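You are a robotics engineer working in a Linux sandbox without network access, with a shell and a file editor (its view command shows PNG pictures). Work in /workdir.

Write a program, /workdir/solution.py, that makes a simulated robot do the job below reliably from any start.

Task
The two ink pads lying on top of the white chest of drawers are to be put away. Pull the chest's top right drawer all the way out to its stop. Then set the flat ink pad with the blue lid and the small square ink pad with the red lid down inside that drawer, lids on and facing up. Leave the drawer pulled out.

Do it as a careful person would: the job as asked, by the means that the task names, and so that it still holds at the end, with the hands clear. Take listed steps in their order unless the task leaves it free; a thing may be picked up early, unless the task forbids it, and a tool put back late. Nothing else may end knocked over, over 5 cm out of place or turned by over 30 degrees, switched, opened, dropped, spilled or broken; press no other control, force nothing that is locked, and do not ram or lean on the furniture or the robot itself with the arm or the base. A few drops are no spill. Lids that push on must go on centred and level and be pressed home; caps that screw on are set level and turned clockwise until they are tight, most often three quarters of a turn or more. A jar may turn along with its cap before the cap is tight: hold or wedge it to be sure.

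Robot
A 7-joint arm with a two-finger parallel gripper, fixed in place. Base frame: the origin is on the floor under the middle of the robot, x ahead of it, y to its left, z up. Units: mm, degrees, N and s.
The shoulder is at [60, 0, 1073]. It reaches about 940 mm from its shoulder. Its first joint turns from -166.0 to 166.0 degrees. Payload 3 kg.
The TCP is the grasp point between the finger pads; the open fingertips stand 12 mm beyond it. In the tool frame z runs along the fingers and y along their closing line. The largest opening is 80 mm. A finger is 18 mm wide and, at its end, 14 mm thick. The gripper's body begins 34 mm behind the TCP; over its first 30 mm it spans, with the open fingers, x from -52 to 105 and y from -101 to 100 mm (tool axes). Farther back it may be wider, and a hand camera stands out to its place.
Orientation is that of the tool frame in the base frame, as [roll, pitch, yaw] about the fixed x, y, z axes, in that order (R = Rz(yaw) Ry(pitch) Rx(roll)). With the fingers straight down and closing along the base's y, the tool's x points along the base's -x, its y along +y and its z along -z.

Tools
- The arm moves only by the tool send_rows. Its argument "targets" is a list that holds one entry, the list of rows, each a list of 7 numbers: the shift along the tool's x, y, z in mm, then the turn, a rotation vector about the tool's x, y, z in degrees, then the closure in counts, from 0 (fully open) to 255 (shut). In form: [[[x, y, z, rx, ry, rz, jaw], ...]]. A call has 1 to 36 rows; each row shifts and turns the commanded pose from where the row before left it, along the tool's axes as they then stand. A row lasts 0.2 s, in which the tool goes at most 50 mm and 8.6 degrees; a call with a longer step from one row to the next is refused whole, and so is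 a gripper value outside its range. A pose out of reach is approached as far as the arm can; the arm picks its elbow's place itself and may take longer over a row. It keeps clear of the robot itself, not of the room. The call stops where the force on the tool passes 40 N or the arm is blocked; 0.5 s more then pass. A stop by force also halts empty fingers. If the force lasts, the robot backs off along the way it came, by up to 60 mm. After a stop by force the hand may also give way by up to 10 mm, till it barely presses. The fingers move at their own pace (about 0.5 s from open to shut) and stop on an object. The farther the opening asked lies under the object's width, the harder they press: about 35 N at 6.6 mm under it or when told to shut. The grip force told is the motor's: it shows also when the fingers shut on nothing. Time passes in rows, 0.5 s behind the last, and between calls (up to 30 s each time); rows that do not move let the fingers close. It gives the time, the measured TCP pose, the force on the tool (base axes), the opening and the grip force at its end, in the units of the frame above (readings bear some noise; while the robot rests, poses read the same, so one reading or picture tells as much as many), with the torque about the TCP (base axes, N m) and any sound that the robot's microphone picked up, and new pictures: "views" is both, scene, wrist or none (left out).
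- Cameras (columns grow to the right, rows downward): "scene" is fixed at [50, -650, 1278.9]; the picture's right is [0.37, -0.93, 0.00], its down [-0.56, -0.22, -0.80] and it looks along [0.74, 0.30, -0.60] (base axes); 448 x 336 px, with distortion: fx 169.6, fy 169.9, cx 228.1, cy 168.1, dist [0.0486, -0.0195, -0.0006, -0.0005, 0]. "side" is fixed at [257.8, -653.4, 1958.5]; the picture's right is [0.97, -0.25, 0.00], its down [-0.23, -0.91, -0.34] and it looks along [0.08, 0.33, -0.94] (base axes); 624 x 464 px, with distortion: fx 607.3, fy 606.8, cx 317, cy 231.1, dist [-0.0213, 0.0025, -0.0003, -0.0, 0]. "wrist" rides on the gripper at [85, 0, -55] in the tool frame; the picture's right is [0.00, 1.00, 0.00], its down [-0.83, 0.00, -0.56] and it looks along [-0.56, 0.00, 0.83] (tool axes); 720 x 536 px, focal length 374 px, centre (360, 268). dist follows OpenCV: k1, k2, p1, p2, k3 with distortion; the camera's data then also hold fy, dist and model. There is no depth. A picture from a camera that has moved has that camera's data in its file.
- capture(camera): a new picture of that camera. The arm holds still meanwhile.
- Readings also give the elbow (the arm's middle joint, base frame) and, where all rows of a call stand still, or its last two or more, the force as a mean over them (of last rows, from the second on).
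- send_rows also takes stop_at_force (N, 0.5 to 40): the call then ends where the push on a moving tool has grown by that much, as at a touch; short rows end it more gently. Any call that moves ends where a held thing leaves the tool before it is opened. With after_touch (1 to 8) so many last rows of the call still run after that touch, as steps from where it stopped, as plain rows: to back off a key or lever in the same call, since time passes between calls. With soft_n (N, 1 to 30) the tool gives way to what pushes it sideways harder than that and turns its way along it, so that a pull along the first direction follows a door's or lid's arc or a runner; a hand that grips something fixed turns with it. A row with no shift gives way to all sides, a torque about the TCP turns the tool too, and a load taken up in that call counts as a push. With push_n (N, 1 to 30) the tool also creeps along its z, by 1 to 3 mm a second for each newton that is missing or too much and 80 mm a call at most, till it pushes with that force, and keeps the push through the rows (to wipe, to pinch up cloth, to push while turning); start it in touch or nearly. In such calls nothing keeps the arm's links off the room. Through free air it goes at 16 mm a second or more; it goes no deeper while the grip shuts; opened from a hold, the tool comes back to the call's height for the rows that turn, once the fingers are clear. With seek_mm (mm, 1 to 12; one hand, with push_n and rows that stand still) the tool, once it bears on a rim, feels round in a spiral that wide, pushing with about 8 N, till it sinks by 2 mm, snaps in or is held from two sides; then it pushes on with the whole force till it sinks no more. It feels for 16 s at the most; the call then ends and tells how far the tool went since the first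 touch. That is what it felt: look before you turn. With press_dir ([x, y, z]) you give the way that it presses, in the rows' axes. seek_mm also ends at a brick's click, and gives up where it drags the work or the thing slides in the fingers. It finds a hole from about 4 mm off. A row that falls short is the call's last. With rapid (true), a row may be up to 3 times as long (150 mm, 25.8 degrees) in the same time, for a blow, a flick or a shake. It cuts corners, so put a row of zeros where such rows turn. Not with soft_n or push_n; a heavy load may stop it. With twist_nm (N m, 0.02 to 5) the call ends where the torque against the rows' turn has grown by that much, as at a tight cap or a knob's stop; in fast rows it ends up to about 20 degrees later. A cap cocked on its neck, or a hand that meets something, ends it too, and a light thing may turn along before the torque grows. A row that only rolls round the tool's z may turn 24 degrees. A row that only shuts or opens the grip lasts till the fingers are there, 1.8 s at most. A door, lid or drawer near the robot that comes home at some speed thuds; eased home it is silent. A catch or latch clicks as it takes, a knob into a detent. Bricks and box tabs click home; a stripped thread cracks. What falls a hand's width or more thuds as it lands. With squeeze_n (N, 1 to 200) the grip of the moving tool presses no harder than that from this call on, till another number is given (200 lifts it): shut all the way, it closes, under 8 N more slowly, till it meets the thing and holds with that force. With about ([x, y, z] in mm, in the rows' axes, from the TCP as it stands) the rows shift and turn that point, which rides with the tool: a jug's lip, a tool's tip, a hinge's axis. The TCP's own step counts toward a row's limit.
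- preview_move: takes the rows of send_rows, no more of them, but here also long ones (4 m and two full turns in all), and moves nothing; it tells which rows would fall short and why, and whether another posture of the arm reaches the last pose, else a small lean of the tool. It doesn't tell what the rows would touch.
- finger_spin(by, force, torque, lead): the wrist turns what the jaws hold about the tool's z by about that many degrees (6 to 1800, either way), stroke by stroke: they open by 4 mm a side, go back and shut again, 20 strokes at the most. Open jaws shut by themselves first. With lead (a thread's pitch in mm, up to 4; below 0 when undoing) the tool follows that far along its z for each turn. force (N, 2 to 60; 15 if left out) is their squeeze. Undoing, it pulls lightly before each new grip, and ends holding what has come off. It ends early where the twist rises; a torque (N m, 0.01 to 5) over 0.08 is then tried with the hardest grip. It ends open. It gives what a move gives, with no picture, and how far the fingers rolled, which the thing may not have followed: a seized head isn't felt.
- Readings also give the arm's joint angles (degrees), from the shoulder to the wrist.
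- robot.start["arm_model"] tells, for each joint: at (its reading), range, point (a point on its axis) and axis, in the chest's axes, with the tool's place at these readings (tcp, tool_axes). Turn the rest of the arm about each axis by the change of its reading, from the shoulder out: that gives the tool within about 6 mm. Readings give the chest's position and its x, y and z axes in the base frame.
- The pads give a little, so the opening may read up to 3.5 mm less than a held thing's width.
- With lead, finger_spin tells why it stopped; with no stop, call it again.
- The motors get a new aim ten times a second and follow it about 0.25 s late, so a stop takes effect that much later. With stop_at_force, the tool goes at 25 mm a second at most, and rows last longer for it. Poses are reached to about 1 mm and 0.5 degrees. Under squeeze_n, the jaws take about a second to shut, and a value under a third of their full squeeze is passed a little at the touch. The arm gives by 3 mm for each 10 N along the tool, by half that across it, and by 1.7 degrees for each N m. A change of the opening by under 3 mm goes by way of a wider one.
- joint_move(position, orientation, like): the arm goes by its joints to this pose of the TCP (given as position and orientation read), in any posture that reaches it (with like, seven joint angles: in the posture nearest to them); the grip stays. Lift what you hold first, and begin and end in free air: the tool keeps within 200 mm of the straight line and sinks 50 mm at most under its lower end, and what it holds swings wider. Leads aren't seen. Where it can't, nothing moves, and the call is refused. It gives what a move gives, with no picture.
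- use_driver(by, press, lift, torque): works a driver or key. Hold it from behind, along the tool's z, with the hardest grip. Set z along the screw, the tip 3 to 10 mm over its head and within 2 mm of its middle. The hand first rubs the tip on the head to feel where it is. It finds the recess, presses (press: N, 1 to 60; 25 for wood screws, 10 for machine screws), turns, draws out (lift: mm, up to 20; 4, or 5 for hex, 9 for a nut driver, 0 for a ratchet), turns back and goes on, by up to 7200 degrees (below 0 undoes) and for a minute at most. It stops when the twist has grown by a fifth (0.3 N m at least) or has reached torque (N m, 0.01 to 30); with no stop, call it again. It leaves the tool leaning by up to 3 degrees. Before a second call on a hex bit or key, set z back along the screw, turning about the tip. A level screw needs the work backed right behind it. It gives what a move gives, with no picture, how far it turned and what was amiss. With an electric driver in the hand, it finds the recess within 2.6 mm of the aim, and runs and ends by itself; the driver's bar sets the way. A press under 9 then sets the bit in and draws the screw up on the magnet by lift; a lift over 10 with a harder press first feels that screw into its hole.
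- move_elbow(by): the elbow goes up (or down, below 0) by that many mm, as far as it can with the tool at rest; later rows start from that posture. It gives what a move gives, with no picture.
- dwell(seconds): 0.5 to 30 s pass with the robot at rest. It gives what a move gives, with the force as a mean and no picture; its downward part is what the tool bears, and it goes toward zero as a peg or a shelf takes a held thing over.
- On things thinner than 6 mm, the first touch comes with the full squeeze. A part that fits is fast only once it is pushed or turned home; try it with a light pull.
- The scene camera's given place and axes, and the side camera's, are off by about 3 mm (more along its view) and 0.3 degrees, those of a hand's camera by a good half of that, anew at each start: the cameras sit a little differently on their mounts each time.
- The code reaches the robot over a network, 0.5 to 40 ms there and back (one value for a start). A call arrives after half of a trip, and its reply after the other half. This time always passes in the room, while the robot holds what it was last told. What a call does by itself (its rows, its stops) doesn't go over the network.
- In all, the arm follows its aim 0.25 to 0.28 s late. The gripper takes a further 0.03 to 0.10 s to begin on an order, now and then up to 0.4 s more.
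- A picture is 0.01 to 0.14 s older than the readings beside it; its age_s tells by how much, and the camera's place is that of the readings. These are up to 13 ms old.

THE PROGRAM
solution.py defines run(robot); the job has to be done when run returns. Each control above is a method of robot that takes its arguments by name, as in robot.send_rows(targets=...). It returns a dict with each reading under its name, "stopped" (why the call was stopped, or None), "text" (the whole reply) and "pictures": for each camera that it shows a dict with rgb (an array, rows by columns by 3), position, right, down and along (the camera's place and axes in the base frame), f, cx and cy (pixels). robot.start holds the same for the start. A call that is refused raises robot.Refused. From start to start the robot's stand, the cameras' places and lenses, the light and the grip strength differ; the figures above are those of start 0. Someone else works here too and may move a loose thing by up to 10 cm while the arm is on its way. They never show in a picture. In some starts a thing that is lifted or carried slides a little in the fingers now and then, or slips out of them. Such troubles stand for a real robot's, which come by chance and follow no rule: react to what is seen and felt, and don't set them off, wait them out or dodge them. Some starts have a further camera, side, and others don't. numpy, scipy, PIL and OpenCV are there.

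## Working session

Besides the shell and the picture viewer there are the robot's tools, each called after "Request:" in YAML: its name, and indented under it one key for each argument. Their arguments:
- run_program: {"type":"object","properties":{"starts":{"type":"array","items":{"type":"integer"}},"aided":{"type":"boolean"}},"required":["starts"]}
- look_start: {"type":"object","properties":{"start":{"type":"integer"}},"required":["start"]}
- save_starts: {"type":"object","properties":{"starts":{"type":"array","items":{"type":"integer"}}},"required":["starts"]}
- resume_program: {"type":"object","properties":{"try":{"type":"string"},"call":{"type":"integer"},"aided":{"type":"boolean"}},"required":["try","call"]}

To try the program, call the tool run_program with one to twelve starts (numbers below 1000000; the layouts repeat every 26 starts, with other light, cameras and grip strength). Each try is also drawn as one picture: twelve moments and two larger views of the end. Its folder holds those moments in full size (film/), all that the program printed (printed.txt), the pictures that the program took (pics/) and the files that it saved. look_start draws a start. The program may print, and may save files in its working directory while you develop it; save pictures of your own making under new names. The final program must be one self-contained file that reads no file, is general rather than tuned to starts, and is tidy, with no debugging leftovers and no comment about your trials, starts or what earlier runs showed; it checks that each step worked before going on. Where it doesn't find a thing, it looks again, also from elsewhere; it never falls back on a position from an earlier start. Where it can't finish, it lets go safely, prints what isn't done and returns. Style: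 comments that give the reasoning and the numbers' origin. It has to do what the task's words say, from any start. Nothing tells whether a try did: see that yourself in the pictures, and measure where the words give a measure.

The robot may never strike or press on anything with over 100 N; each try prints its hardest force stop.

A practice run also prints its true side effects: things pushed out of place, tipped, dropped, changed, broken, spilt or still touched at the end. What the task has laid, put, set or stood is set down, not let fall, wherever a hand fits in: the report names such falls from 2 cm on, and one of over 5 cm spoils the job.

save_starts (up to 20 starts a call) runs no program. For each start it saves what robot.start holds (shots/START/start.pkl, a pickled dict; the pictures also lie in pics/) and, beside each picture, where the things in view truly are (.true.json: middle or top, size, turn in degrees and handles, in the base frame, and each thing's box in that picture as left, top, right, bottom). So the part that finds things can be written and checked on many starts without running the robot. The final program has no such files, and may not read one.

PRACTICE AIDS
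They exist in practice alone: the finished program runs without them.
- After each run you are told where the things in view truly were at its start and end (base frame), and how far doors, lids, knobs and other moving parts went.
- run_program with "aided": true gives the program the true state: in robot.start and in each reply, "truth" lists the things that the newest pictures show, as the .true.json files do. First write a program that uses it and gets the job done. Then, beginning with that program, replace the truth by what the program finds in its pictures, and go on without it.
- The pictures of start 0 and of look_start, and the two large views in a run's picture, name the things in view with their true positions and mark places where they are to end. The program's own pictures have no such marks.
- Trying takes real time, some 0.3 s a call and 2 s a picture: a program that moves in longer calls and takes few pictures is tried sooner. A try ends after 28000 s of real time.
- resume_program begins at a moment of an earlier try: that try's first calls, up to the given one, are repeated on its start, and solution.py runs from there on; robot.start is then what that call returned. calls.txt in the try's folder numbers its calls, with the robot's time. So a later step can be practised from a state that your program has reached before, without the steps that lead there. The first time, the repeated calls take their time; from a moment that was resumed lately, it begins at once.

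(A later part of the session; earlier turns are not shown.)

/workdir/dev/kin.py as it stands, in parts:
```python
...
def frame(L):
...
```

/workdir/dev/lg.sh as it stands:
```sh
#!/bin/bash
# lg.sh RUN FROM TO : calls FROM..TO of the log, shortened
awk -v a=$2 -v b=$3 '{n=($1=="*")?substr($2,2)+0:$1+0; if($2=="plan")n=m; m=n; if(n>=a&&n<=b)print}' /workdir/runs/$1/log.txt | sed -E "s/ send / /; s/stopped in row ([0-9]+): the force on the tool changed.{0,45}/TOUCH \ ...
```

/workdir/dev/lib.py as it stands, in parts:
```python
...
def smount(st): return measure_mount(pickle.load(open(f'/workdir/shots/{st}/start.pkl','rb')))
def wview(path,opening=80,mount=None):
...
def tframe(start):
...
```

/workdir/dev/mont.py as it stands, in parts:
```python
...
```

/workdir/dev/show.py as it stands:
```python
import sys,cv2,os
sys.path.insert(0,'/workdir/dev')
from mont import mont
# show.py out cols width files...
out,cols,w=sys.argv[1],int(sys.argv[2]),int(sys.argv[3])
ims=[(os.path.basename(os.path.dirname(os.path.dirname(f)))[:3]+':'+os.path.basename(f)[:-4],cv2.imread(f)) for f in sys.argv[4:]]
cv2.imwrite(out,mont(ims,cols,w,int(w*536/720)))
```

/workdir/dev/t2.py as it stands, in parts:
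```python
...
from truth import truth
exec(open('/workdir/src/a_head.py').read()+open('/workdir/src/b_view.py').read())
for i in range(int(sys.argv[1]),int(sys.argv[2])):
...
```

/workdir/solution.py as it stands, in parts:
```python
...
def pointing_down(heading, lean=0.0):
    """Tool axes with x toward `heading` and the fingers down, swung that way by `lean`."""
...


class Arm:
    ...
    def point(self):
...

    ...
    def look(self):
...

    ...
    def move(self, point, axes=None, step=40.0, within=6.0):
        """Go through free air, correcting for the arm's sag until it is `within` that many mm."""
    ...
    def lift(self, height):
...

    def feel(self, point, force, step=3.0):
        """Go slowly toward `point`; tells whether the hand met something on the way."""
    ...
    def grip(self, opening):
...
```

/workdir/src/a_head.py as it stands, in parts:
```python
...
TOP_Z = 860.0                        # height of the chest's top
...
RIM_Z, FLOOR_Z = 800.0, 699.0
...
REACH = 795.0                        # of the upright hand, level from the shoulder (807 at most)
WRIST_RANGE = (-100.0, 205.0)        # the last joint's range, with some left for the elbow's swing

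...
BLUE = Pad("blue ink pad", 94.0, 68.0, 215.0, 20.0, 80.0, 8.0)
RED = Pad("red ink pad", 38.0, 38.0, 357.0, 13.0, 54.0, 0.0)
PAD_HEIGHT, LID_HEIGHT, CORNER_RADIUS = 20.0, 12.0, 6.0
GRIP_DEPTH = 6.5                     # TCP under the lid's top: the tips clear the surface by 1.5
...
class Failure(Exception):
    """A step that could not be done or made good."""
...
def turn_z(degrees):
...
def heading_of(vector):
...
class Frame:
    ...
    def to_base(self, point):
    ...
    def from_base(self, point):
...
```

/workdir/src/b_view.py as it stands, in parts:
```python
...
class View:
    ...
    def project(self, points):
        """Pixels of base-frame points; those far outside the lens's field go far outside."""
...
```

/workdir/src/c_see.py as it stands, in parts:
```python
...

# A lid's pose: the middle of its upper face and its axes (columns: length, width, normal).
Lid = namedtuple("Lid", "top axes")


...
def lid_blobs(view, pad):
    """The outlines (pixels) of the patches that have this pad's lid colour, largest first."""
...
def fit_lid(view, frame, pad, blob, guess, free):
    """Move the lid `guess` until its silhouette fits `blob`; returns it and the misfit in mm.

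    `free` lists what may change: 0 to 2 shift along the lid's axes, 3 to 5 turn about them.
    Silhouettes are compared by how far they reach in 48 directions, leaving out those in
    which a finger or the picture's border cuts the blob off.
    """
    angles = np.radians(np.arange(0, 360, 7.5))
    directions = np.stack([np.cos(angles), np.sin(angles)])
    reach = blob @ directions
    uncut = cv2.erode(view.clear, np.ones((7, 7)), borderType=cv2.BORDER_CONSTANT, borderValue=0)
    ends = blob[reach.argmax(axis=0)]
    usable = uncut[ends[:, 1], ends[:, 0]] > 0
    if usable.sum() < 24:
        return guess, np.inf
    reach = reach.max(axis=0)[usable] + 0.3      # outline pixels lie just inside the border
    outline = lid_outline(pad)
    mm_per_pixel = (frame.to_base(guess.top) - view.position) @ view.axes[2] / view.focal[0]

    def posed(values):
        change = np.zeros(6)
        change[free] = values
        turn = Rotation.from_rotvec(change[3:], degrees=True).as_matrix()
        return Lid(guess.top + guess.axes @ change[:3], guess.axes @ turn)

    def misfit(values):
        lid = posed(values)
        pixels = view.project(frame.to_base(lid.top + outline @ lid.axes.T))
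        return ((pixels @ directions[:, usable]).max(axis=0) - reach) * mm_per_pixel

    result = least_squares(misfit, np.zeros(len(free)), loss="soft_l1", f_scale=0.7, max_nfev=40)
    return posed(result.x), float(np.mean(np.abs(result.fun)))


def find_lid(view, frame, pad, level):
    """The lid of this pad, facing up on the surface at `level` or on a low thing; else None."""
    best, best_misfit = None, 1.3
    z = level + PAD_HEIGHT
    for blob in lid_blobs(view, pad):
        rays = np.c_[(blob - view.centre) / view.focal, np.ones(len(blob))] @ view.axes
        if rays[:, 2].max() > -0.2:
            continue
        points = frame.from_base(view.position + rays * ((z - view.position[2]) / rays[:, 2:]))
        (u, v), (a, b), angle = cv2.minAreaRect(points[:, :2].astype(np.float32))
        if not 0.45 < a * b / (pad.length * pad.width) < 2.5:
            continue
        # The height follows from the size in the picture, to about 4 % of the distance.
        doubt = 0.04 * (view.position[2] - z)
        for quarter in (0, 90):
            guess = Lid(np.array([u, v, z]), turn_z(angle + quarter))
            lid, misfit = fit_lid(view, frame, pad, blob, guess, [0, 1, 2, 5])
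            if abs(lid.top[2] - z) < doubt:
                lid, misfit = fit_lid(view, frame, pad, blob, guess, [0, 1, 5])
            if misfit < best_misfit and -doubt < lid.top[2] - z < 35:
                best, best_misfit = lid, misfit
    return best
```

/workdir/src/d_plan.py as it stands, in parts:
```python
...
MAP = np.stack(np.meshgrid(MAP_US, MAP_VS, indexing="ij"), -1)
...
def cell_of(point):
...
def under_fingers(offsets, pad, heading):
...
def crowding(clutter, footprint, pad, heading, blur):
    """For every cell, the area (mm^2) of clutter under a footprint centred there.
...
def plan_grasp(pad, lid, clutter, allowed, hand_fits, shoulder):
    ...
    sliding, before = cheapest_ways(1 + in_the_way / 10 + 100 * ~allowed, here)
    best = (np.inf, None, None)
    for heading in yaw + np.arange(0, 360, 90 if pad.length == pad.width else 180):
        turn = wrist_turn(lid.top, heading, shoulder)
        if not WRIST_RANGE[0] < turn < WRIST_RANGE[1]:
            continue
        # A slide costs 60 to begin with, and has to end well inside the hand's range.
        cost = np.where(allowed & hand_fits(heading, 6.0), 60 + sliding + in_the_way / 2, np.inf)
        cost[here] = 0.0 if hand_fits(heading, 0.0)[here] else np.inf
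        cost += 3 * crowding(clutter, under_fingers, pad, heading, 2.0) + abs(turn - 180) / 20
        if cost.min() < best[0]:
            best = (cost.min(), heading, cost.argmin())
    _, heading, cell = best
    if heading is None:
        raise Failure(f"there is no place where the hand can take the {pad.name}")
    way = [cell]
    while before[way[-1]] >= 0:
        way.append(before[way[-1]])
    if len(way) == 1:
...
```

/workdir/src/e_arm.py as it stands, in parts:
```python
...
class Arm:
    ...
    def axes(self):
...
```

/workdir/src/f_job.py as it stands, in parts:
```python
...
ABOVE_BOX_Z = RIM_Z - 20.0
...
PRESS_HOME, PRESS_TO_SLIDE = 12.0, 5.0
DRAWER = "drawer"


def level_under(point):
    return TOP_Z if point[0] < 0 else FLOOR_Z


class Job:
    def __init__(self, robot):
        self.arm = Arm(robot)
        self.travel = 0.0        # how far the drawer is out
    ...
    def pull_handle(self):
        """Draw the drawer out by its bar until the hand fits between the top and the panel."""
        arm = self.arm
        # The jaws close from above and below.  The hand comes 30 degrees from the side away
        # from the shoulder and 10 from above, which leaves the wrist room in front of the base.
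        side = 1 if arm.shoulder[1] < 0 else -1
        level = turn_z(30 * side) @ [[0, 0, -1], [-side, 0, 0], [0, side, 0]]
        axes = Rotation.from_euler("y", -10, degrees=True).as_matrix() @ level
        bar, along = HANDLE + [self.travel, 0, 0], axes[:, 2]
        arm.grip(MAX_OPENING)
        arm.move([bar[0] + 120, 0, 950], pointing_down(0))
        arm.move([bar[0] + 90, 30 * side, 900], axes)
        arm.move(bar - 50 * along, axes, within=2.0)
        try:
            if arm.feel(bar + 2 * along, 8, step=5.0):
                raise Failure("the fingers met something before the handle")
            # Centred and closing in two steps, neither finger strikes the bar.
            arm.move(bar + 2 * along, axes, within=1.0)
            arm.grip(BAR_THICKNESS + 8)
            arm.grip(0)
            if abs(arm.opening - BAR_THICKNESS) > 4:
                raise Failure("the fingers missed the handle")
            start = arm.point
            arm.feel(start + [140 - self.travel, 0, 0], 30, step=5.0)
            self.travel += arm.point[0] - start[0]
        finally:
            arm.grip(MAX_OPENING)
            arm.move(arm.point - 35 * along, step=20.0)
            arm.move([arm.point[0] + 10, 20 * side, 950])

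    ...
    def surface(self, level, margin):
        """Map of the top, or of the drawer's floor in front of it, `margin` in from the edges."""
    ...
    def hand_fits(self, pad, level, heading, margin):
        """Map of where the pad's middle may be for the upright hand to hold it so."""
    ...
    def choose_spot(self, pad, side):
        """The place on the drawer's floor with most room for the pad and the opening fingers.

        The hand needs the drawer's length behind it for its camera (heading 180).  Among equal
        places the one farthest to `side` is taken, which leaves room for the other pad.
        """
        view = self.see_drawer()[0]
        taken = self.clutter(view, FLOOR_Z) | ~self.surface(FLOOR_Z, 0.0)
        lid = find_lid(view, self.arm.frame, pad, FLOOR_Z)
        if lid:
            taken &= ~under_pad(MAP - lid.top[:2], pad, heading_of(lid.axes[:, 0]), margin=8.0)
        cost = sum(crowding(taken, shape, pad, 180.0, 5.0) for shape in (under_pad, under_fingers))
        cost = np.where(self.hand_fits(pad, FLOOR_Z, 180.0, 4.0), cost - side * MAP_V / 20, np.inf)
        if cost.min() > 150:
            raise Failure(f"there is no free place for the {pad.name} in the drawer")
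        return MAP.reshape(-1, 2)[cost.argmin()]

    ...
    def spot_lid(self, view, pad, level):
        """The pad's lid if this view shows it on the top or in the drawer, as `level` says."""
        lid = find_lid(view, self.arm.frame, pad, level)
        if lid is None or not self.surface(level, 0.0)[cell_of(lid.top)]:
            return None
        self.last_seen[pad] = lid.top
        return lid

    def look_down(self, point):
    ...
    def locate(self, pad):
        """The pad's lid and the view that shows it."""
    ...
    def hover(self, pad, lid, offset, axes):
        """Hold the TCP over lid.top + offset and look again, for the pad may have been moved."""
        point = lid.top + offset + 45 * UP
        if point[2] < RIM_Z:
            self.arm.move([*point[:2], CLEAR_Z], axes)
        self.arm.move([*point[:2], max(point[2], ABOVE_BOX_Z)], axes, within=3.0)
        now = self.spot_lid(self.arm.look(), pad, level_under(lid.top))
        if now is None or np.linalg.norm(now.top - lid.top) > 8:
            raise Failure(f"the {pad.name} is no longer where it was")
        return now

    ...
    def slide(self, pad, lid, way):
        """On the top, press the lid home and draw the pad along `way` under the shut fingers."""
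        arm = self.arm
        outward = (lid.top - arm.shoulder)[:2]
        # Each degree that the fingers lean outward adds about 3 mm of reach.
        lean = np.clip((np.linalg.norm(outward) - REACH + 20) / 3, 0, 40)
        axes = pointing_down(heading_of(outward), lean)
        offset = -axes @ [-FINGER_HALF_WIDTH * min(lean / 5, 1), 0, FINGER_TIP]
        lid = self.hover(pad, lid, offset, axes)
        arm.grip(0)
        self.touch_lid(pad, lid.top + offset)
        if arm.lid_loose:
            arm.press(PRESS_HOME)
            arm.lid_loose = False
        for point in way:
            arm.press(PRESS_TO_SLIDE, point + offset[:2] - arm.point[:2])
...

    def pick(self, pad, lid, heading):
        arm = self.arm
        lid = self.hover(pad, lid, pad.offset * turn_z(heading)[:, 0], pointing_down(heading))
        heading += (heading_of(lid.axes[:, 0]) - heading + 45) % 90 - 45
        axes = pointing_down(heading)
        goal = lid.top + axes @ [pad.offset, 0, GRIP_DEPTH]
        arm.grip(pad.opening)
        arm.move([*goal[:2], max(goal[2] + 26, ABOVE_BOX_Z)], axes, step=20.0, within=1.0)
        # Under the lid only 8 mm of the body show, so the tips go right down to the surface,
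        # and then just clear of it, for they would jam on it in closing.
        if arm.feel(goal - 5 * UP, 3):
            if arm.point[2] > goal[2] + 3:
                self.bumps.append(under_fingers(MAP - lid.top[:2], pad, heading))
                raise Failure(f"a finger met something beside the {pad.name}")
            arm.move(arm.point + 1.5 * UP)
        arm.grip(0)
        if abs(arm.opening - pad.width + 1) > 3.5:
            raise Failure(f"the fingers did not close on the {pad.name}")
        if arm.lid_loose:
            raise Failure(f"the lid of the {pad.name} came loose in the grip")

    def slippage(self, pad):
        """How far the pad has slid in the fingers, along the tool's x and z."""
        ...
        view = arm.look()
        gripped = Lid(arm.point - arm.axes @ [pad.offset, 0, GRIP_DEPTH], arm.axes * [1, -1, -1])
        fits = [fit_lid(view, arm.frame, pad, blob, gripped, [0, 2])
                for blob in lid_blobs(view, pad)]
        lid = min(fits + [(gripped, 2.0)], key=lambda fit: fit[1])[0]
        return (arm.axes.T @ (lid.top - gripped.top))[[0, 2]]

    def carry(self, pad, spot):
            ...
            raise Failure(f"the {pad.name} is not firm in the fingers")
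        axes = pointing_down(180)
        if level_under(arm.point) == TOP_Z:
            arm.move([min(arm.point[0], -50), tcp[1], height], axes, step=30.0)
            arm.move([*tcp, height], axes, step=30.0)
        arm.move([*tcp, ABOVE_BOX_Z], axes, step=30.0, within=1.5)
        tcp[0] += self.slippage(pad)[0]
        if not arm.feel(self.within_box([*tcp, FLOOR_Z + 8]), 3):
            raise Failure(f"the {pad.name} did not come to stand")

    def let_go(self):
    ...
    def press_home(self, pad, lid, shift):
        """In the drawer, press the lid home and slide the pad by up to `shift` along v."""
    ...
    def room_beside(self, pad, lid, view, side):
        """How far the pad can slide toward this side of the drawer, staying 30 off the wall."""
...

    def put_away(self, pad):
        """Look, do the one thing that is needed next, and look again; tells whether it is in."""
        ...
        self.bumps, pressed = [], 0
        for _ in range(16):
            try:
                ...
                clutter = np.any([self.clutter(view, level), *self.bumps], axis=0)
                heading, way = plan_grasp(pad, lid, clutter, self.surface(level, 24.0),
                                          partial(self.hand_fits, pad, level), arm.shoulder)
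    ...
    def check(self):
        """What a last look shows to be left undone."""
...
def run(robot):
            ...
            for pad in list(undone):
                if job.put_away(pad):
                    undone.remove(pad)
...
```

View /workdir/dev/v.png

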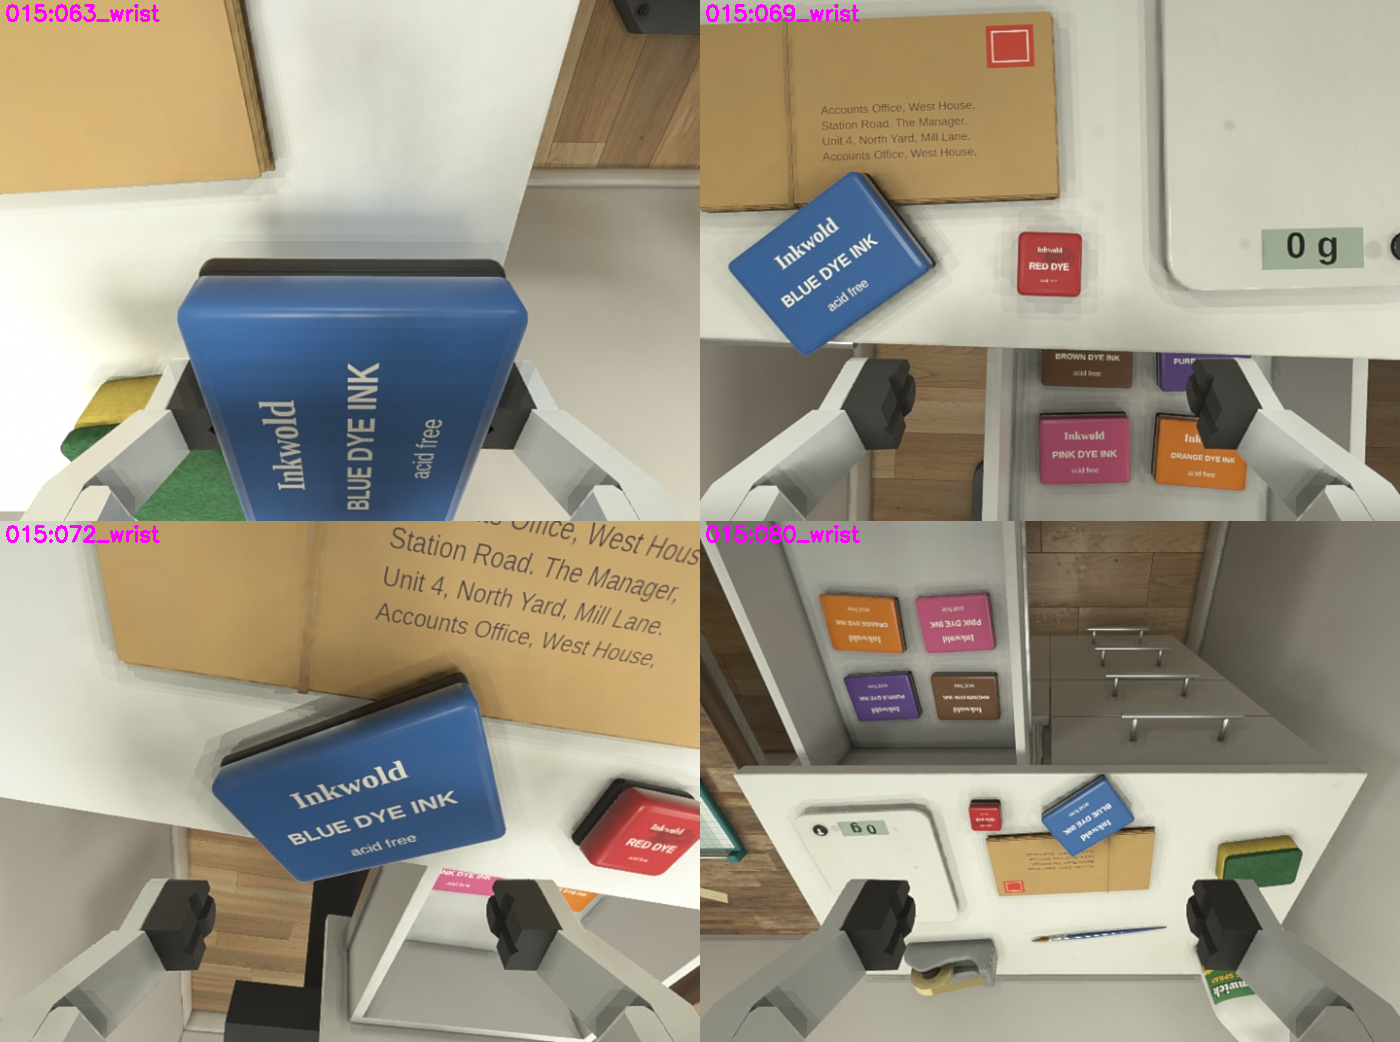

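```bash
cd /workdir; python3 dev/show.py dev/v.png 3 500 runs/015_start33/pics/{005,053,070,073,101}_wrist.png runs/015_start23/pics/$(ls runs/015_start23/pics | grep wrist.png | tail -7 | head -1); dev/lg.sh 015_start23 114 128 's/ q\[[^]]*\] e\[[^]]*\]//; s/ \[blue[^]]*\]\]//g' | cut -c1-170
```

```text
114 1 look t195.9 p[ -54.1 -104.7 914.2] F[-0.2, 0.7, 0.5] op 37.5 [red [ -55.8 -104.6 908. ]] [red lid [ -55.8 -104.6 914. ]]
* @114 slippage( red) -> [0. 0.]
115 5 t198.1 p[-53.9 24.2 912.5] F[0.3, -0.4, -0.1] op 0.0 stopped in row 5: the held thing left the tool; the commanded pose is now the measured one [red [-56. -9.9 885.
* @115 carry( red [214. 24.]) !! a move was stopped: stopped in row 5: the held thing left the tool; the commanded pose is now the measured one
* @115 let_go() -> None
116 1 t198.9 p[-53.6 24.2 930.5] F[0.1, -0.5, -0.8] op 0.0 [red [-56. -9.9 885. ]] [red lid [-56. -9.9 892. ]]
117 1 t200.0 p[-53.9 24.2 930.7] F[0.3, 0.4, -0.2] op 79.9 [red [-56. -9.9 885. ]] [red lid [-56. -9.9 892. ]]
118 5 t201.5 p[ -14.6 22.1 1000.2] F[0.5, -1.1, -0.3] op 79.9 [red [-56. -9.9 885. ]] [red lid [-56. -9.9 892. ]]
119 1 look t202.2 p[ -14.9 21.7 1000.1] F[-1.2, -0.4, -0.7] op 79.9 [red [-56. -9.9 885. ]] [red lid [-56. -9.9 892. ]]
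* @119 locate( red) -> (Lid([-55.1 -9.3 900.2],89.7,tilt 0.0) )
* plan -> (89.7 ())
120 15 t206.3 p[-54.1 -9.9 945. ] F[0.2, 0.0, 0.1] op 79.9 [red [-56. -9.9 885. ]] [red lid [-56. -9.9 892. ]]
121 1 look t207.0 p[-53.9 -10.1 944.7] F[0.2, 0.2, -0.9] op 79.9 [red [-56. -9.9 885. ]] [red lid [-56. -9.9 892. ]]
* @121 hover( red Lid([-55.1 -9.3 900.2],89.7,tilt 0.0) [0. 0. 0.] ) -> Lid([-55.6 -10.6 898.1],-179.9,tilt 0.0)
122 1 t208.1 p[-53.9 -10.1 944.7] F[-0.3, -0.5, -0.1] op 54.0 [red [-56. -9.9 885. ]] [red lid [-56. -9.9 892. ]]
123 2 t209.0 p[-56.5 -10.5 917.6] F[0.1, 0.9, 0.5] op 54.0 [red [-56. -9.9 885. ]] [red lid [-56. -9.9 892. ]]
124 11 feel3 t211.8 p[-55.3 -10.5 890.2] F[0.6, -0.5, -0.2] op 54.0 TOUCH 11 blue [233.3 -72.5 707. ]] [red [-56. -9.9 885. ]] [red lid [-56. -9.9 892. ]]
125 1 t212.6 p[-55.4 -10.7 892.2] F[-0.2, -0.5, 0.3] op 54.0 [red [-56. -9.9 885. ]] [red lid [-56. -9.9 892. ]]
126 1 t213.5 p[-55.4 -10.7 892.5] F[-0.2, 0.4, 0.4] op 37.7 [red [-55.3 -10.6 886. ]] [red lid [-55.3 -10.6 892. ]]
* @126 pick( red Lid([-55.1 -9.3 900.2],89.7,tilt 0.0) 89.7) -> None
127 2 t214.4 p[-55. -10.8 931.8] F[0.3, -0.1, -0.7] op 37.7 [red [-55.3 -10.6 925. ]] [red lid [-55.3 -10.6 932. ]]
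128 1 look t215.1 p[-55.3 -10.6 932.6] F[0.1, -0.7, -0.9] op 37.7 [red [-55.3 -10.6 926. ]] [red lid [-55.3 -10.6 932. ]]
* @128 slippage( red) -> [0. 0.]
```

View /workdir/dev/v.png

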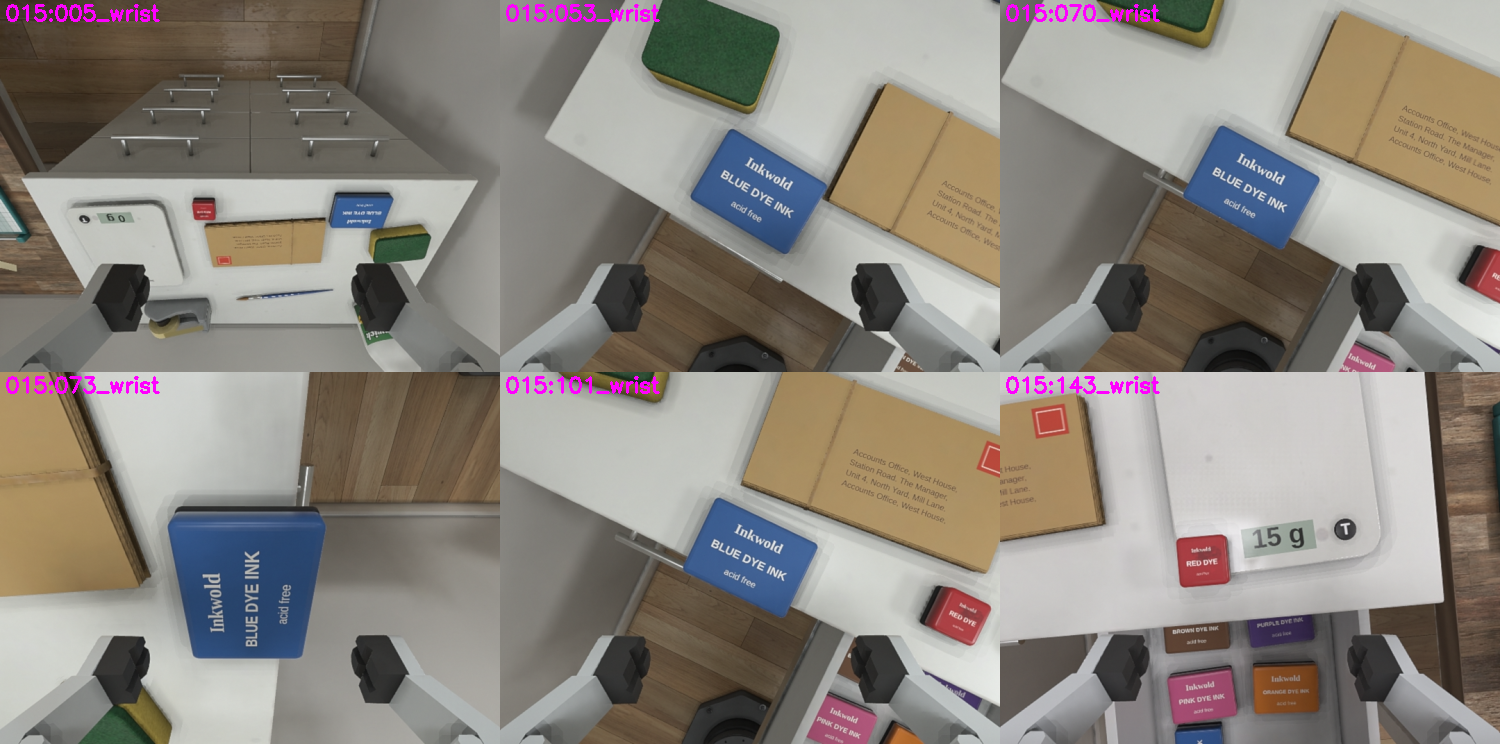

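```bash
cd /workdir; cat dev/lib.py; cat runs/015_start18/pics/072_wrist.json; cat dev/mkexp.sh; cat dev/exp1.py | head -40; sed -n 60,75p runs/015_start18/calls.txt | cut -c1-150
```

```text
import sys,json,glob,pickle,time
sys.path.insert(0,'/workdir/dev')
for f in sorted(glob.glob('/workdir/src/[a-f]_*.py')): exec(compile(open(f).read(),f,'exec'))
from geo import load
def wreply(path,opening=80):
    c=load(path);A=np.array([c['right'],c['down'],c['along']]).T
    L=np.array([[0,1,0],[-0.8271,0,-0.5621],[-0.5621,0,0.8271]]).T
    R=Rotation.from_matrix(A@L.T);p=c['position']-R.apply([85,0,-53.8])
    return {'pictures':{'wrist':c},'position':p,'orientation':R.as_euler('xyz',degrees=True),'opening':opening}
def smount(st): return measure_mount(pickle.load(open(f'/workdir/shots/{st}/start.pkl','rb')))
def wview(path,opening=80,mount=None):
    if mount is None: mount=smount(int(path.split('_start')[1].split('/')[0]))
    return View(wreply(path,opening),'wrist',mount)
def tframe(start):
    from truth import truth
    d=truth(start if start<40 else start%26)['top right craft chest drawer'];return Frame(d['handles'][0],heading_of(d['axis'])).moved(-HANDLE[0],0)
np.set_printoptions(precision=1,suppress=True,linewidth=200)
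{"position": [796.8, 171.5, 989.7], "right": [0.226, -0.9741, 0.006], "down": [-0.8041, -0.183, 0.5656], "along": [-0.5499, -0.1327, -0.8246], "f": 373.8, "cx": 360.0, "cy": 268.0, "age_s": 0.035}#!/bin/bash
# mkexp.sh EXPFILE RUN EXTRA
cd /workdir; cat src/[a-f]_*.py $1 > solution.py
python3 - "$2" "$3" <<'PY'
import re,sys
l=[x for x in open(f'/workdir/runs/{sys.argv[1]}/log.txt') if 'find_chest' in x][0]
m=re.search(r'F\(\[\s*(\S+)\s+(\S+)\s*\],(\S+)\)',l)
open('/workdir/solution.py','a').write(f"FR=Frame(({m[1]},{m[2]}),{m[3]})\n{sys.argv[2]}\n")
PY

def run(robot):
    np.set_printoptions(precision=1, suppress=True)
    job = Job(robot); arm = job.arm; arm.frame = FR; arm.jaw = 255; arm.mount = None
    for z in range(772, 700, -8):
        s = arm._go([228, -24, z], None, 3, stop_at_force=3); h = arm.reply.get('heard')
        arm.look()
        d = {t['name']: t for t in arm.reply['truth']}
        print(arm.reply['time'], arm.point, arm.opening, arm.reply['finger_force'], h, (s or '')[:60], [(FR.from_base(d[k]['centre']) - arm.point, d[k].get('tilt')) for k in ('blue ink pad', 'blue ink pad lid') if k in d])
        if s: break
60 107.7 s send_rows
61 108.4 s send_rows
62 114.5 s send_rows
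63 115.2 s send_rows
64 117.3 s send_rows
65 118.1 s send_rows
66 124.4 s send_rows
67 125.1 s send_rows
68 127.8 s send_rows
69 129.3 s send_rows
70 132.3 s send_rows
71 133.1 s send_rows
72 138.5 s send_rows
73 139.2 s send_rows
74 140.3 s send_rows
75 146.1 s send_rows
```

```bash
cd /workdir; cat > dev/t7.py <<'EOF'
exec(open('/workdir/dev/lib.py').read())
T=tframe(18)
def tilt(l): return np.degrees(np.arccos(l.axes[2,2]))
for n in ('046','050','053','069','072','075','078','080','083','085','088'):
    v=wview(f'/workdir/runs/015_start18/pics/{n}_wrist.png')
    for pad in (BLUE,RED):
      for blob in lid_blobs(v,pad)[:1]:
        z=880
        rays=np.c_[(blob-v.centre)/v.focal,np.ones(len(blob))]@v.axes
        pts=T.from_base(v.position+rays*((z-v.position[2])/rays[:,2:]))
        (u,w),(a,b),ang=cv2.minAreaRect(pts[:,:2].astype(np.float32))
        if not 0.45<a*b/pad.length/pad.width<2.5: continue
        out=[];t=time.time()
        g=[Lid(np.array([u,w,z]),turn_z(ang+q)) for q in (0,90)]
        l0,m0=min((fit_lid(v,T,pad,blob,x,[0,1,2,5]) for x in g),key=lambda f:f[1])
        for r in ((0,0,0),(15,0,0),(-15,0,0),(0,15,0),(0,-15,0)):
            l,m=fit_lid(v,T,pad,blob,Lid(l0.top,l0.axes@Rotation.from_rotvec(r,degrees=True).as_matrix()),list(range(6)))
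            out.append((m,l))
        out.sort(key=lambda f:f[0])
        print(n,pad.name[:3],f'd{np.linalg.norm(T.to_base(l0.top)-v.position):.0f} level',l0.top,f'{m0:.2f} |',' ; '.join(f'{l.top} n{np.degrees(l.axes[:2,2])} {m:.2f}' for m,l in (out[0],out[-1])),f'{time.time()-t:.2f}s')
EOF
python3 dev/t7.py
```

```text
046 red d433 level [ -67.  -107.1  873.4] 0.34 | [ -65.1 -106.2  874.8] n[-1.4  1.6] 0.27 ; [ -65.1 -106.2  874.8] n[-1.4  1.6] 0.27 0.21s
050 blu d214 level [ -56.9 -374.2  879.1] 0.16 | [ -56.9 -374.3  879. ] n[-0.2 -0.2] 0.17 ; [ -56.9 -374.3  879. ] n[-0.2 -0.2] 0.17 0.18s
053 blu d139 level [ -58.3 -376.3  879. ] 0.50 | [ -58.2 -376.2  880.7] n[ 0.3 -2.4] 0.38 ; [ -58.2 -376.2  880.7] n[ 0.3 -2.4] 0.38 0.31s
069 blu d244 level [ -50.2 -232.4  884.3] 0.95 | [ -47.6 -230.8  887.6] n[10.2 -1. ] 0.27 ; [ -47.6 -230.8  887.6] n[10.2 -1. ] 0.27 0.16s
069 red d195 level [ 34.3 -84.6 921. ] 2.63 | [ 26.4 -87.4 945.4] n[33.7  0.6] 0.40 ; [ 32.  -84.6 918.3] n[-22.    1.2] 2.10 0.26s
072 blu d137 level [ -48.4 -229.2  886. ] 1.78 | [ -48.2 -229.1  887.5] n[10.4  2. ] 0.37 ; [ -48.2 -229.1  887.5] n[10.4  2. ] 0.37 0.20s
072 red d207 level [ -53.4 -101.3  877.7] 0.41 | [-51.8 -98.2 874.8] n[-5.8  2.9] 0.30 ; [-51.6 -97.8 874.5] n[-6.8  3.7] 0.31 0.16s
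075 blu d207 level [ -50.4 -229.7  886.6] 0.46 | [ -48.4 -229.9  887.2] n[8.3 0.4] 0.18 ; [ -48.4 -229.9  887.2] n[8.3 0.5] 0.19 0.31s
075 red d256 level [ -54.4 -101.5  875.2] 0.34 | [ -54.2 -103.7  881.4] n[-0.4  9.7] 0.17 ; [ -54.2 -103.7  881.4] n[-0.4  9.7] 0.17 0.17s
078 red d431 level [ -66.3 -106.9  874.1] 0.40 | [ -62.9 -105.4  876.7] n[-2.4  2. ] 0.28 ; [ -62.9 -105.4  876.7] n[-2.4  2. ] 0.28 0.29s
080 blu d441 level [ -52.6 -229.6  889. ] 1.27 | [ -56.1 -230.9  883.8] n[ 6.1 -2.5] 0.22 ; [ -56.1 -230.9  883.8] n[ 6.1 -2.5] 0.22 0.14s
080 red d473 level [ -68.6 -101.   867.8] 0.34 | [ -63.7 -102.6  874.4] n[-5.2 -0.4] 0.27 ; [ -63.7 -102.6  874.4] n[-5.2 -0.4] 0.27 0.32s
083 blu d254 level [ -48.3 -232.9  884.3] 0.95 | [ -47.6 -231.   888.1] n[11.9 -1.5] 0.18 ; [ -47.6 -231.   888.1] n[11.9 -1.5] 0.18 0.25s
083 red d217 level [ -54.9 -104.6  881.7] 0.24 | [ -55.7 -104.5  881.7] n[-6.2  0.4] 0.17 ; [ -55.7 -103.9  881.7] n[-6.3  6.8] 0.19 0.34s
085 blu d364 level [  -2.9 -199.6  777.8] 0.31 | [   1.1 -195.6  762.4] n[ -7.9 -13. ] 0.24 ; [  -3.  -201.7  783.8] n[ 5.6 -8.7] 0.24 0.39s
088 red d289 level [-55.3 -98.8 880. ] inf | [-55.3 -98.8 880. ] n[0. 0.] inf ; [-55.3 -98.8 880. ] n[-14.8  -0.3] inf 0.00s
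```

```bash
cd /workdir; for d in runs/01[45]_*; do echo -n "$(basename $d): "; grep -m1 'locate( blu' $d/log.txt | sed -E 's/.*Lid\(([^)]*)\).*/\1/' | tr '\n' ' '; grep -m1 'locate( red' $d/log.txt | sed -E 's/.*Lid\(([^)]*)\).*/\1/'; done
cat > dev/t8.py <<'EOF'
exec(open('/workdir/dev/lib.py').read())
from multiprocessing import Pool
def tilt(l): return np.degrees(np.arccos(l.axes[2,2]))
def one(d):
    st=int(d.split('start')[1]);T=tframe(st);R=[]
    m=smount(st)
    for f in sorted(glob.glob(d+'/pics/*_wrist.png'))[3:]:
        v=wview(f,mount=m)
        for pad in (BLUE,RED):
            for level in (TOP_Z,FLOOR_Z):
                l=find_lid(v,T,pad,level)
                if l is None or (l.top[0]<0)!=(level==TOP_Z) or abs(l.top[2]-level-20)>0.1: continue
                px=v.project(T.to_base(l.top))
                blob=min(lid_blobs(v,pad),key=lambda b:np.linalg.norm(b.mean(0)-px))
                r,mr=fit_lid(v,T,pad,blob,l,[0,1,5]);fr,mf=fit_lid(v,T,pad,blob,r,list(range(6)))
                R.append((st,int(f[-13:-10]),pad is BLUE,level,np.linalg.norm(T.to_base(l.top)-v.position),mr,mf,fr.top[2]-level-20,tilt(fr)))
    return R
R=np.array(sum(Pool(8).map(one,sorted(glob.glob('/workdir/runs/01[45]_*'))),[]))
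np.set_printoptions(precision=2)
for b in (1,0):
  for lo,hi in ((0,170),(170,270),(270,600)):
    r=R[(R[:,2]==b)&(R[:,4]>lo)&(R[:,4]<=hi)]
    print('blue' if b else 'red',lo,hi,len(r),*[f'{n} {np.percentile(x,[2,50,95,100])}' for n,x in (('rest',r[:,5]),('gain',r[:,5]-r[:,6]),('dz',r[:,7]),('tilt',r[:,8]))])
print(R[(R[:,5]-R[:,6]>0.45)&(R[:,7]>3)])
EOF
python3 dev/t8.py
```

```text
014_start14: [ -55.3 -375.4  880. ],90.2,tilt 0.0 [ -53.5 -105.4  880. ],90.2,tilt 0.0
014_start2: [ -56.1 -372.6  880. ],90.1,tilt 0.0 [ -54.4 -102.2  880. ],0.2,tilt 0.0
014_start5: [ -56.8 -374.6  880. ],90.1,tilt 0.0 [ -54.5 -104.   880. ],0.4,tilt 0.0
014_start8: [ -57.2 -373.9  880. ],90.2,tilt 0.0 [ -54.5 -103.9  880. ],179.7,tilt 0.0
015_start15: [ -55.5 -374.6  880. ],90.0,tilt 0.0 [ -52.6 -104.7  880. ],-179.8,tilt 0.0
015_start16: [ -59.2 -373.8  880. ],90.1,tilt 0.0 [ -56.1 -103.6  880. ],89.7,tilt 0.0
015_start17: [ -55.4 -375.3  880. ],90.2,tilt 0.0 [ -52.5 -105.2  880. ],0.4,tilt 0.0
015_start18: [ -56.2 -375.1  880. ],90.2,tilt 0.0 [ -53.6 -105.2  880. ],90.3,tilt 0.0
015_start19: [ -53.7 -374.8  880. ],90.2,tilt 0.0 [ -52.3 -104.8  880. ],0.5,tilt 0.0
015_start20: [ -55.  -373.8  880. ],90.3,tilt 0.0 [ -53.7 -103.6  880. ],0.1,tilt 0.0
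015_start21: [ -55.1 -373.7  880. ],90.2,tilt 0.0 [ -53.6 -103.7  880. ],0.4,tilt 0.0
015_start22: [ -56.2 -375.9  880. ],90.2,tilt 0.0 [ -54.  -105.5  880. ],90.3,tilt 0.0
015_start23: [ -56.  -373.6  880. ],90.1,tilt 0.0 [ -53.6 -103.8  880. ],0.3,tilt 0.0
015_start24: [ -58.  -375.3  880. ],90.1,tilt 0.0 [ -54.6 -105.3  880. ],90.3,tilt 0.0
015_start25: [ -57.5 -373.6  880. ],90.1,tilt 0.0 [ -54.7 -103.7  880. ],90.4,tilt 0.0
015_start33: [ -57.4 -373.5  880. ],90.0,tilt 0.0 [ -53.8 -104.1  880. ],0.5,tilt 0.0
blue 0 170 32 rest [0.26 0.57 0.69 0.73] gain [0.02 0.25 0.36 0.4 ] dz [-0.66  0.42  0.97  1.09] tilt [1.46 2.25 3.83 4.26]
blue 170 270 48 rest [0.15 0.22 1.1  1.29] gain [0.   0.04 0.77 1.11] dz [-8.25 -0.39  5.28  8.11] tilt [ 0.2   0.96  8.57 12.09]
blue 270 600 96 rest [0.17 0.4  0.6  1.3 ] gain [0.   0.09 0.27 1.02] dz [-3.11  1.09  4.39  5.92] tilt [ 0.43  2.16  4.71 30.13]
red 0 170 18 rest [0.21 0.25 0.29 0.29] gain [0.05 0.07 0.11 0.11] dz [0.96 1.67 2.18 2.51] tilt [3.78 4.67 5.53 5.62]
red 170 270 24 rest [0.23 0.32 0.46 0.54] gain [0.06 0.13 0.26 0.37] dz [-2.24  2.64  4.45  5.35] tilt [ 0.89  3.53 13.12 14.93]
red 270 600 154 rest [0.31 0.47 0.7  0.81] gain [0.03 0.21 0.44 0.56] dz [-6.95 -0.4  10.18 13.55] tilt [ 2.15  5.02 15.62 20.67]
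[[ 14.   152.     0.   699.   401.56   0.65   0.14  13.55   7.12]
 [  2.   135.     0.   699.   401.94   0.6    0.13  12.31   6.37]
 [ 18.    69.     1.   860.   248.82   1.21   0.28   7.64  10.26]
 [ 18.    83.     1.   860.   259.07   1.29   0.19   8.11  12.09]
 [ 18.    94.     1.   860.   251.91   1.23   0.28   7.98  10.2 ]
 [ 22.   141.     0.   699.   401.21   0.63   0.16  12.45   6.06]]
```

```bash
cd /workdir; python3 - <<'EOF'
p='src/c_see.py'; s=open(p).read()
i=s.index("def find_lid(")
s=s[:i]+'''def find_lids(view, frame, pad, level):
    """Lids like this pad's that face up on the surface at `level` or on a low thing, best first."""
    z = level + PAD_HEIGHT
    fits = []
    for blob in lid_blobs(view, pad):
        rays = np.c_[(blob - view.centre) / view.focal, np.ones(len(blob))] @ view.axes
        if rays[:, 2].max() > -0.2:
            continue
        points = frame.from_base(view.position + rays * ((z - view.position[2]) / rays[:, 2:]))
        (u, v), (a, b), angle = cv2.minAreaRect(points[:, :2].astype(np.float32))
        if not 0.45 < a * b / (pad.length * pad.width) < 3.0:
            continue
        fit = partial(fit_lid, view, frame, pad, blob)
        flat = min((fit(Lid(np.array([u, v, z]), turn_z(angle + quarter)), [0, 1, 5])
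                    for quarter in (0, 90)), key=lambda found: found.misfit)
        # The pad counts as propped up only where that fits better by a pixel, and its lowest
        # corner is not under the surface.  Size tells the height to 4 % of the distance.
        free = fit(flat, list(range(6)))
        distance = np.linalg.norm(frame.to_base(flat.top) - view.position)
        rise = free.top[2] - z
        lowest = rise - np.abs(free.axes[2, :2]) @ (pad.length, pad.width) / 2
        propped = (free.misfit < flat.misfit - distance / view.focal[0] and 3 < rise < 35
                   and lowest > -0.04 * distance and tilt_of(free) < 40)
        fits.append(free if propped else flat)
    return sorted((lid for lid in fits if lid.misfit < 1.3), key=lambda lid: lid.misfit)


'''
s=s.replace('''# A lid's pose: the middle of its upper face and its axes (columns: length, width, normal).
Lid = namedtuple("Lid", "top axes")
''','''# A lid's pose: the middle of its upper face, its axes (columns: length, width, normal), and by
# how many mm its silhouette misses the picture on average.
Lid = namedtuple("Lid", "top axes misfit", defaults=[np.inf])


def tilt_of(lid):
    return float(np.degrees(np.arccos(min(lid.axes[2, 2], 1.0))))
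''')
s=s.replace('''    """Move the lid `guess` until its silhouette fits `blob`; returns it and the misfit in mm.
''','''    """The lid `guess`, moved until its silhouette fits `blob`.
''')
s=s.replace("        return guess, np.inf\n","        return guess\n")
s=s.replace("    return posed(result.x), float(np.mean(np.abs(result.fun)))\n","    return posed(result.x)._replace(misfit=np.mean(np.abs(result.fun)))\n")
open(p,'w').write(s)

p='src/d_plan.py'; s=open(p).read()
s=s.replace('''        cost[here] = 0.0 if hand_fits(heading, 0.0)[here] else np.inf
        cost += 3 * crowding(clutter, under_fingers, pad, heading, 2.0) + abs(turn - 180) / 20
''','''        cost[here] = 0.0 if hand_fits(heading, REACH_PER_DEGREE * tilt_of(lid))[here] else np.inf
        cost += 6 * crowding(clutter, under_fingers, pad, heading, 2.0)
        # Best is the heading that is needed in the drawer, with both fingertips equally high.
        cost += abs(turn - 180) / 20 + 100 * abs(lid.axes[:, 2] @ turn_z(heading)[:, 1])
''')
open(p,'w').write(s)

p='src/a_head.py'; s=open(p).read()
s=s.replace('''WRIST_RANGE =''','''REACH_PER_DEGREE = 3.0               # gained by leaning the fingers outward, lost by the reverse
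WRIST_RANGE =''')
open(p,'w').write(s)

p='src/f_job.py'; s=open(p).read()
s=s.replace('''def level_under(point):
    return TOP_Z if point[0] < 0 else FLOOR_Z
''','''def level_under(point):
    return TOP_Z if point[0] < 0 else FLOOR_Z


def lies_flat(lid):
    return lid.top[2] < level_under(lid.top) + PAD_HEIGHT + 1
''')
s=s.replace('''        lid = find_lid(view, self.arm.frame, pad, FLOOR_Z)
''','''        lid = self.spot_lid(view, pad, FLOOR_Z)
''')
s=s.replace('''        lid = find_lid(view, self.arm.frame, pad, level)
        if lid is None or not self.surface(level, 0.0)[cell_of(lid.top)]:
            return None
        self.last_seen[pad] = lid.top
        return lid
''','''        for lid in find_lids(view, self.arm.frame, pad, level):
            if self.surface(level, 0.0)[cell_of(lid.top)]:
                self.last_seen[pad] = lid.top
                return lid
        return None
''')
s=s.replace("np.linalg.norm(now.top - lid.top) > 8:","np.linalg.norm((now.top - lid.top)[:2]) > 10:")
s=s.replace('''        # Each degree that the fingers lean outward adds about 3 mm of reach.
        lean = np.clip((np.linalg.norm(outward) - REACH + 20) / 3, 0, 40)
''','''        lean = np.clip((np.linalg.norm(outward) - REACH + 20) / REACH_PER_DEGREE, 0, 40)
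''')
old=s[s.index("    def pick(self"):s.index("        arm.grip(0)\n        if abs(arm.opening - pad.width")]
new='''    def pick(self, pad, lid, heading):
        """Close the fingers on the pad, square to its lid and with about this heading."""
        arm = self.arm
        lid = self.hover(pad, lid, pad.offset * turn_z(heading)[:, 0], pointing_down(heading))
        axes = lid.axes @ pointing_down(90 * round((heading - heading_of(lid.axes[:, 0])) / 90))
        goal, along = lid.top + axes @ [pad.offset, 0, GRIP_DEPTH], axes[:, 2]
        arm.grip(pad.opening)
        arm.move(goal - max(26, ABOVE_BOX_Z - goal[2]) * along, axes, step=20.0, within=1.0)
        # Under the lid only 8 mm of the body show, so the tips go right down to the surface,
        # and then just clear of it, for they would jam on it in closing.  Beside a tilted pad
        # the lower finger meets the surface earlier.
        if not arm.feel(goal + 5 * along, 3):
            arm.move(goal, within=1.5)
        elif (goal - arm.point) @ along < (3 if lies_flat(lid) else 7):
            arm.move(arm.point - 1.5 * along)
        else:
            self.bumps.append(under_fingers(MAP - lid.top[:2], pad, heading))
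            raise Failure(f"a finger met something beside the {pad.name}")
'''
s=s.replace(old,new)
s=s.replace('''        gripped = Lid(arm.point - arm.axes @ [pad.offset, 0, GRIP_DEPTH], arm.axes * [1, -1, -1])
        fits = [fit_lid(view, arm.frame, pad, blob, gripped, [0, 2])
                for blob in lid_blobs(view, pad)]
        lid = min(fits + [(gripped, 2.0)], key=lambda fit: fit[1])[0]
''','''        gripped = Lid(arm.point - arm.axes @ [pad.offset, 0, GRIP_DEPTH], arm.axes * [1, -1, -1])
        fits = [fit_lid(view, arm.frame, pad, blob, gripped, [0, 2])
                for blob in lid_blobs(view, pad)]
        lid = min((lid for lid in fits if lid.misfit < 2), key=lambda lid: lid.misfit,
                  default=gripped)
''')
s=s.replace('''        axes = pointing_down(180)
        if level_under(arm.point) == TOP_Z:
            arm.move([min(arm.point[0], -50), tcp[1], height], axes, step=30.0)
            arm.move([*tcp, height], axes, step=30.0)
        arm.move([*tcp, ABOVE_BOX_Z], axes, step=30.0, within=1.5)
''','''        if level_under(arm.point) == TOP_Z:
            # Stay over the top, along its front edge, until the drawer lies straight ahead.
            upright = pointing_down(heading_of(arm.axes[:, 0]))
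            for v in (arm.point[1], np.clip(arm.point[1], -80, 80)):
                arm.move([-40, v, height], upright, step=30.0)
            arm.move([*tcp, height], pointing_down(180), step=30.0)
        arm.move([*tcp, ABOVE_BOX_Z], pointing_down(180), step=30.0, within=1.5)
''')
old=s[s.index("    def put_away(self"):s.index("                heading, way = plan_grasp")]
new='''    def put_away(self, pad, make_room):
        """Look, do the one thing that is needed next, and look again; tells whether it is in.

        The hand can only set a pad down near the drawer's middle, so to make room for the
        other one it then slides the pad aside.
        """
        arm = self.arm
        side = -1 if pad is BLUE else 1
        spot = self.choose_spot(pad, side)
        self.bumps, pressed = [], 0
        for _ in range(16):
            try:
                lid, view = self.locate(pad)
                level = level_under(lid.top)
                if level == FLOOR_Z and lies_flat(lid):
                    shift = self.room_beside(pad, lid, view, side) if make_room else 0.0
                    if pressed >= (3 if shift > 12 else 1):
                        return True
                    self.press_home(pad, lid, side * shift if shift > 12 else 0.0)
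                    pressed += 1
                    continue
                # What a pad is propped on lies under the fingertips, unless they find otherwise.
                clutter = self.clutter(view, level) & bool(lies_flat(lid) or self.bumps)
                clutter = np.any([clutter, *self.bumps], axis=0)
'''
s=s.replace(old,new)
s=s.replace("self.surface(level, 24.0),","self.surface(TOP_Z, 24.0),")
s=s.replace("if job.put_away(pad):","if job.put_away(pad, make_room=len(undone) > 1):")
open(p,'w').write(s)
EOF
cat > dev/exp2.py <<'EOF'

# experiment: let the pad go at chosen places, and see the program recover
_carry = Job.carry
def carry(self, pad, spot):
    arm = self.arm
    if not DROPS or DROPS[0][0] is not pad: return _carry(self, pad, spot)
    _, u, v, h = DROPS.pop(0)
    arm.lift(arm.point[2] + 40); s = self.slippage(pad)
    arm.move([u, v - 12, arm.point[2]], pointing_down(h), step=30.0)
    arm.move([u, v - 12, 913], pointing_down(h), step=30.0, within=2)
    arm.jaw = 0; arm.move([u, v + 20, 913], step=25.0)
    arm.look()
    print('DROP', pad.name, u, v, h, 'slip', s, [(t['name'][-3:], arm.frame.from_base(t['centre'])) for t in arm.reply['truth'] if t['name'].startswith(pad.name[:4])])
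    self.bumps = []
    raise Failure('dropped')
Job.carry = carry
def run(robot):
    job = Job(robot); job.arm.frame = FR; job.travel = 346.0; job.arm.mount = MOUNT
    job.last_seen = {BLUE: np.array([-58., -374, 880]), RED: np.array([-56., -104, 880])}
    for pad in PADS:
        while not job.put_away(pad, pad is BLUE) and DROPS and DROPS[0][0] is pad and not DROPS.pop(0) is None and len(DROPS) > 99: pass
    print(job.check())
EOF
sed -i 's/for _ in range(16):/for _ in range(ATTEMPTS):/; s/^DRAWER = "drawer"/ATTEMPTS = 16                        # looks per pad; a pad that gives no trouble needs 3 to 5\nDRAWER = "drawer"/' src/f_job.py
cat > dev/mkexp2.sh <<'EOF'
#!/bin/bash
# mkexp2.sh EXPFILE RUN EXTRA : experiment with logging
cd /workdir; dev/mkexp.sh $1 $2 "$3"
python3 - $2 <<'PY'
import sys
exec(open('/workdir/dev/lib.py').read())
st=int(sys.argv[1].split('start')[1])
open('/workdir/solution.py','a').write(f"MOUNT=np.array({smount(st).tolist()})\nATTEMPTS=60\n"+open('/workdir/dev/tail.py').read())
PY
EOF
chmod +x dev/mkexp2.sh; sed -i 's/^def run(robot):\n    job = Job//' dev/exp2.py
python3 - <<'EOF'
p='/workdir/dev/exp2.py'; s=open(p).read()
i=s.index("        while not job.put_away")
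s=s[:i]+"        print(pad.name, job.put_away(pad, pad is BLUE))\n    print(job.check())\n"
open(p,'w').write(s)
EOF
grep -n 'open_drawer' runs/015_start{18,16,17}/log.txt
dev/mkexp2.sh dev/exp2.py 015_start18 "PADS=[BLUE,RED]
DROPS=[(BLUE,-50,-235,130),(BLUE,-58,-290,90),(BLUE,-40,-160,90),(BLUE,-40,-135,90),(BLUE,-40,-105,90),(BLUE,-40,-80,90),(BLUE,-40,-60,120)]"; python3 -c "import ast;ast.parse(open('/workdir/solution.py').read())"
```

```text
runs/015_start18/log.txt:43:* @35 open_drawer() -> None
runs/015_start16/log.txt:43:* @35 open_drawer() -> None
runs/015_start17/log.txt:43:* @35 open_drawer() -> None
```

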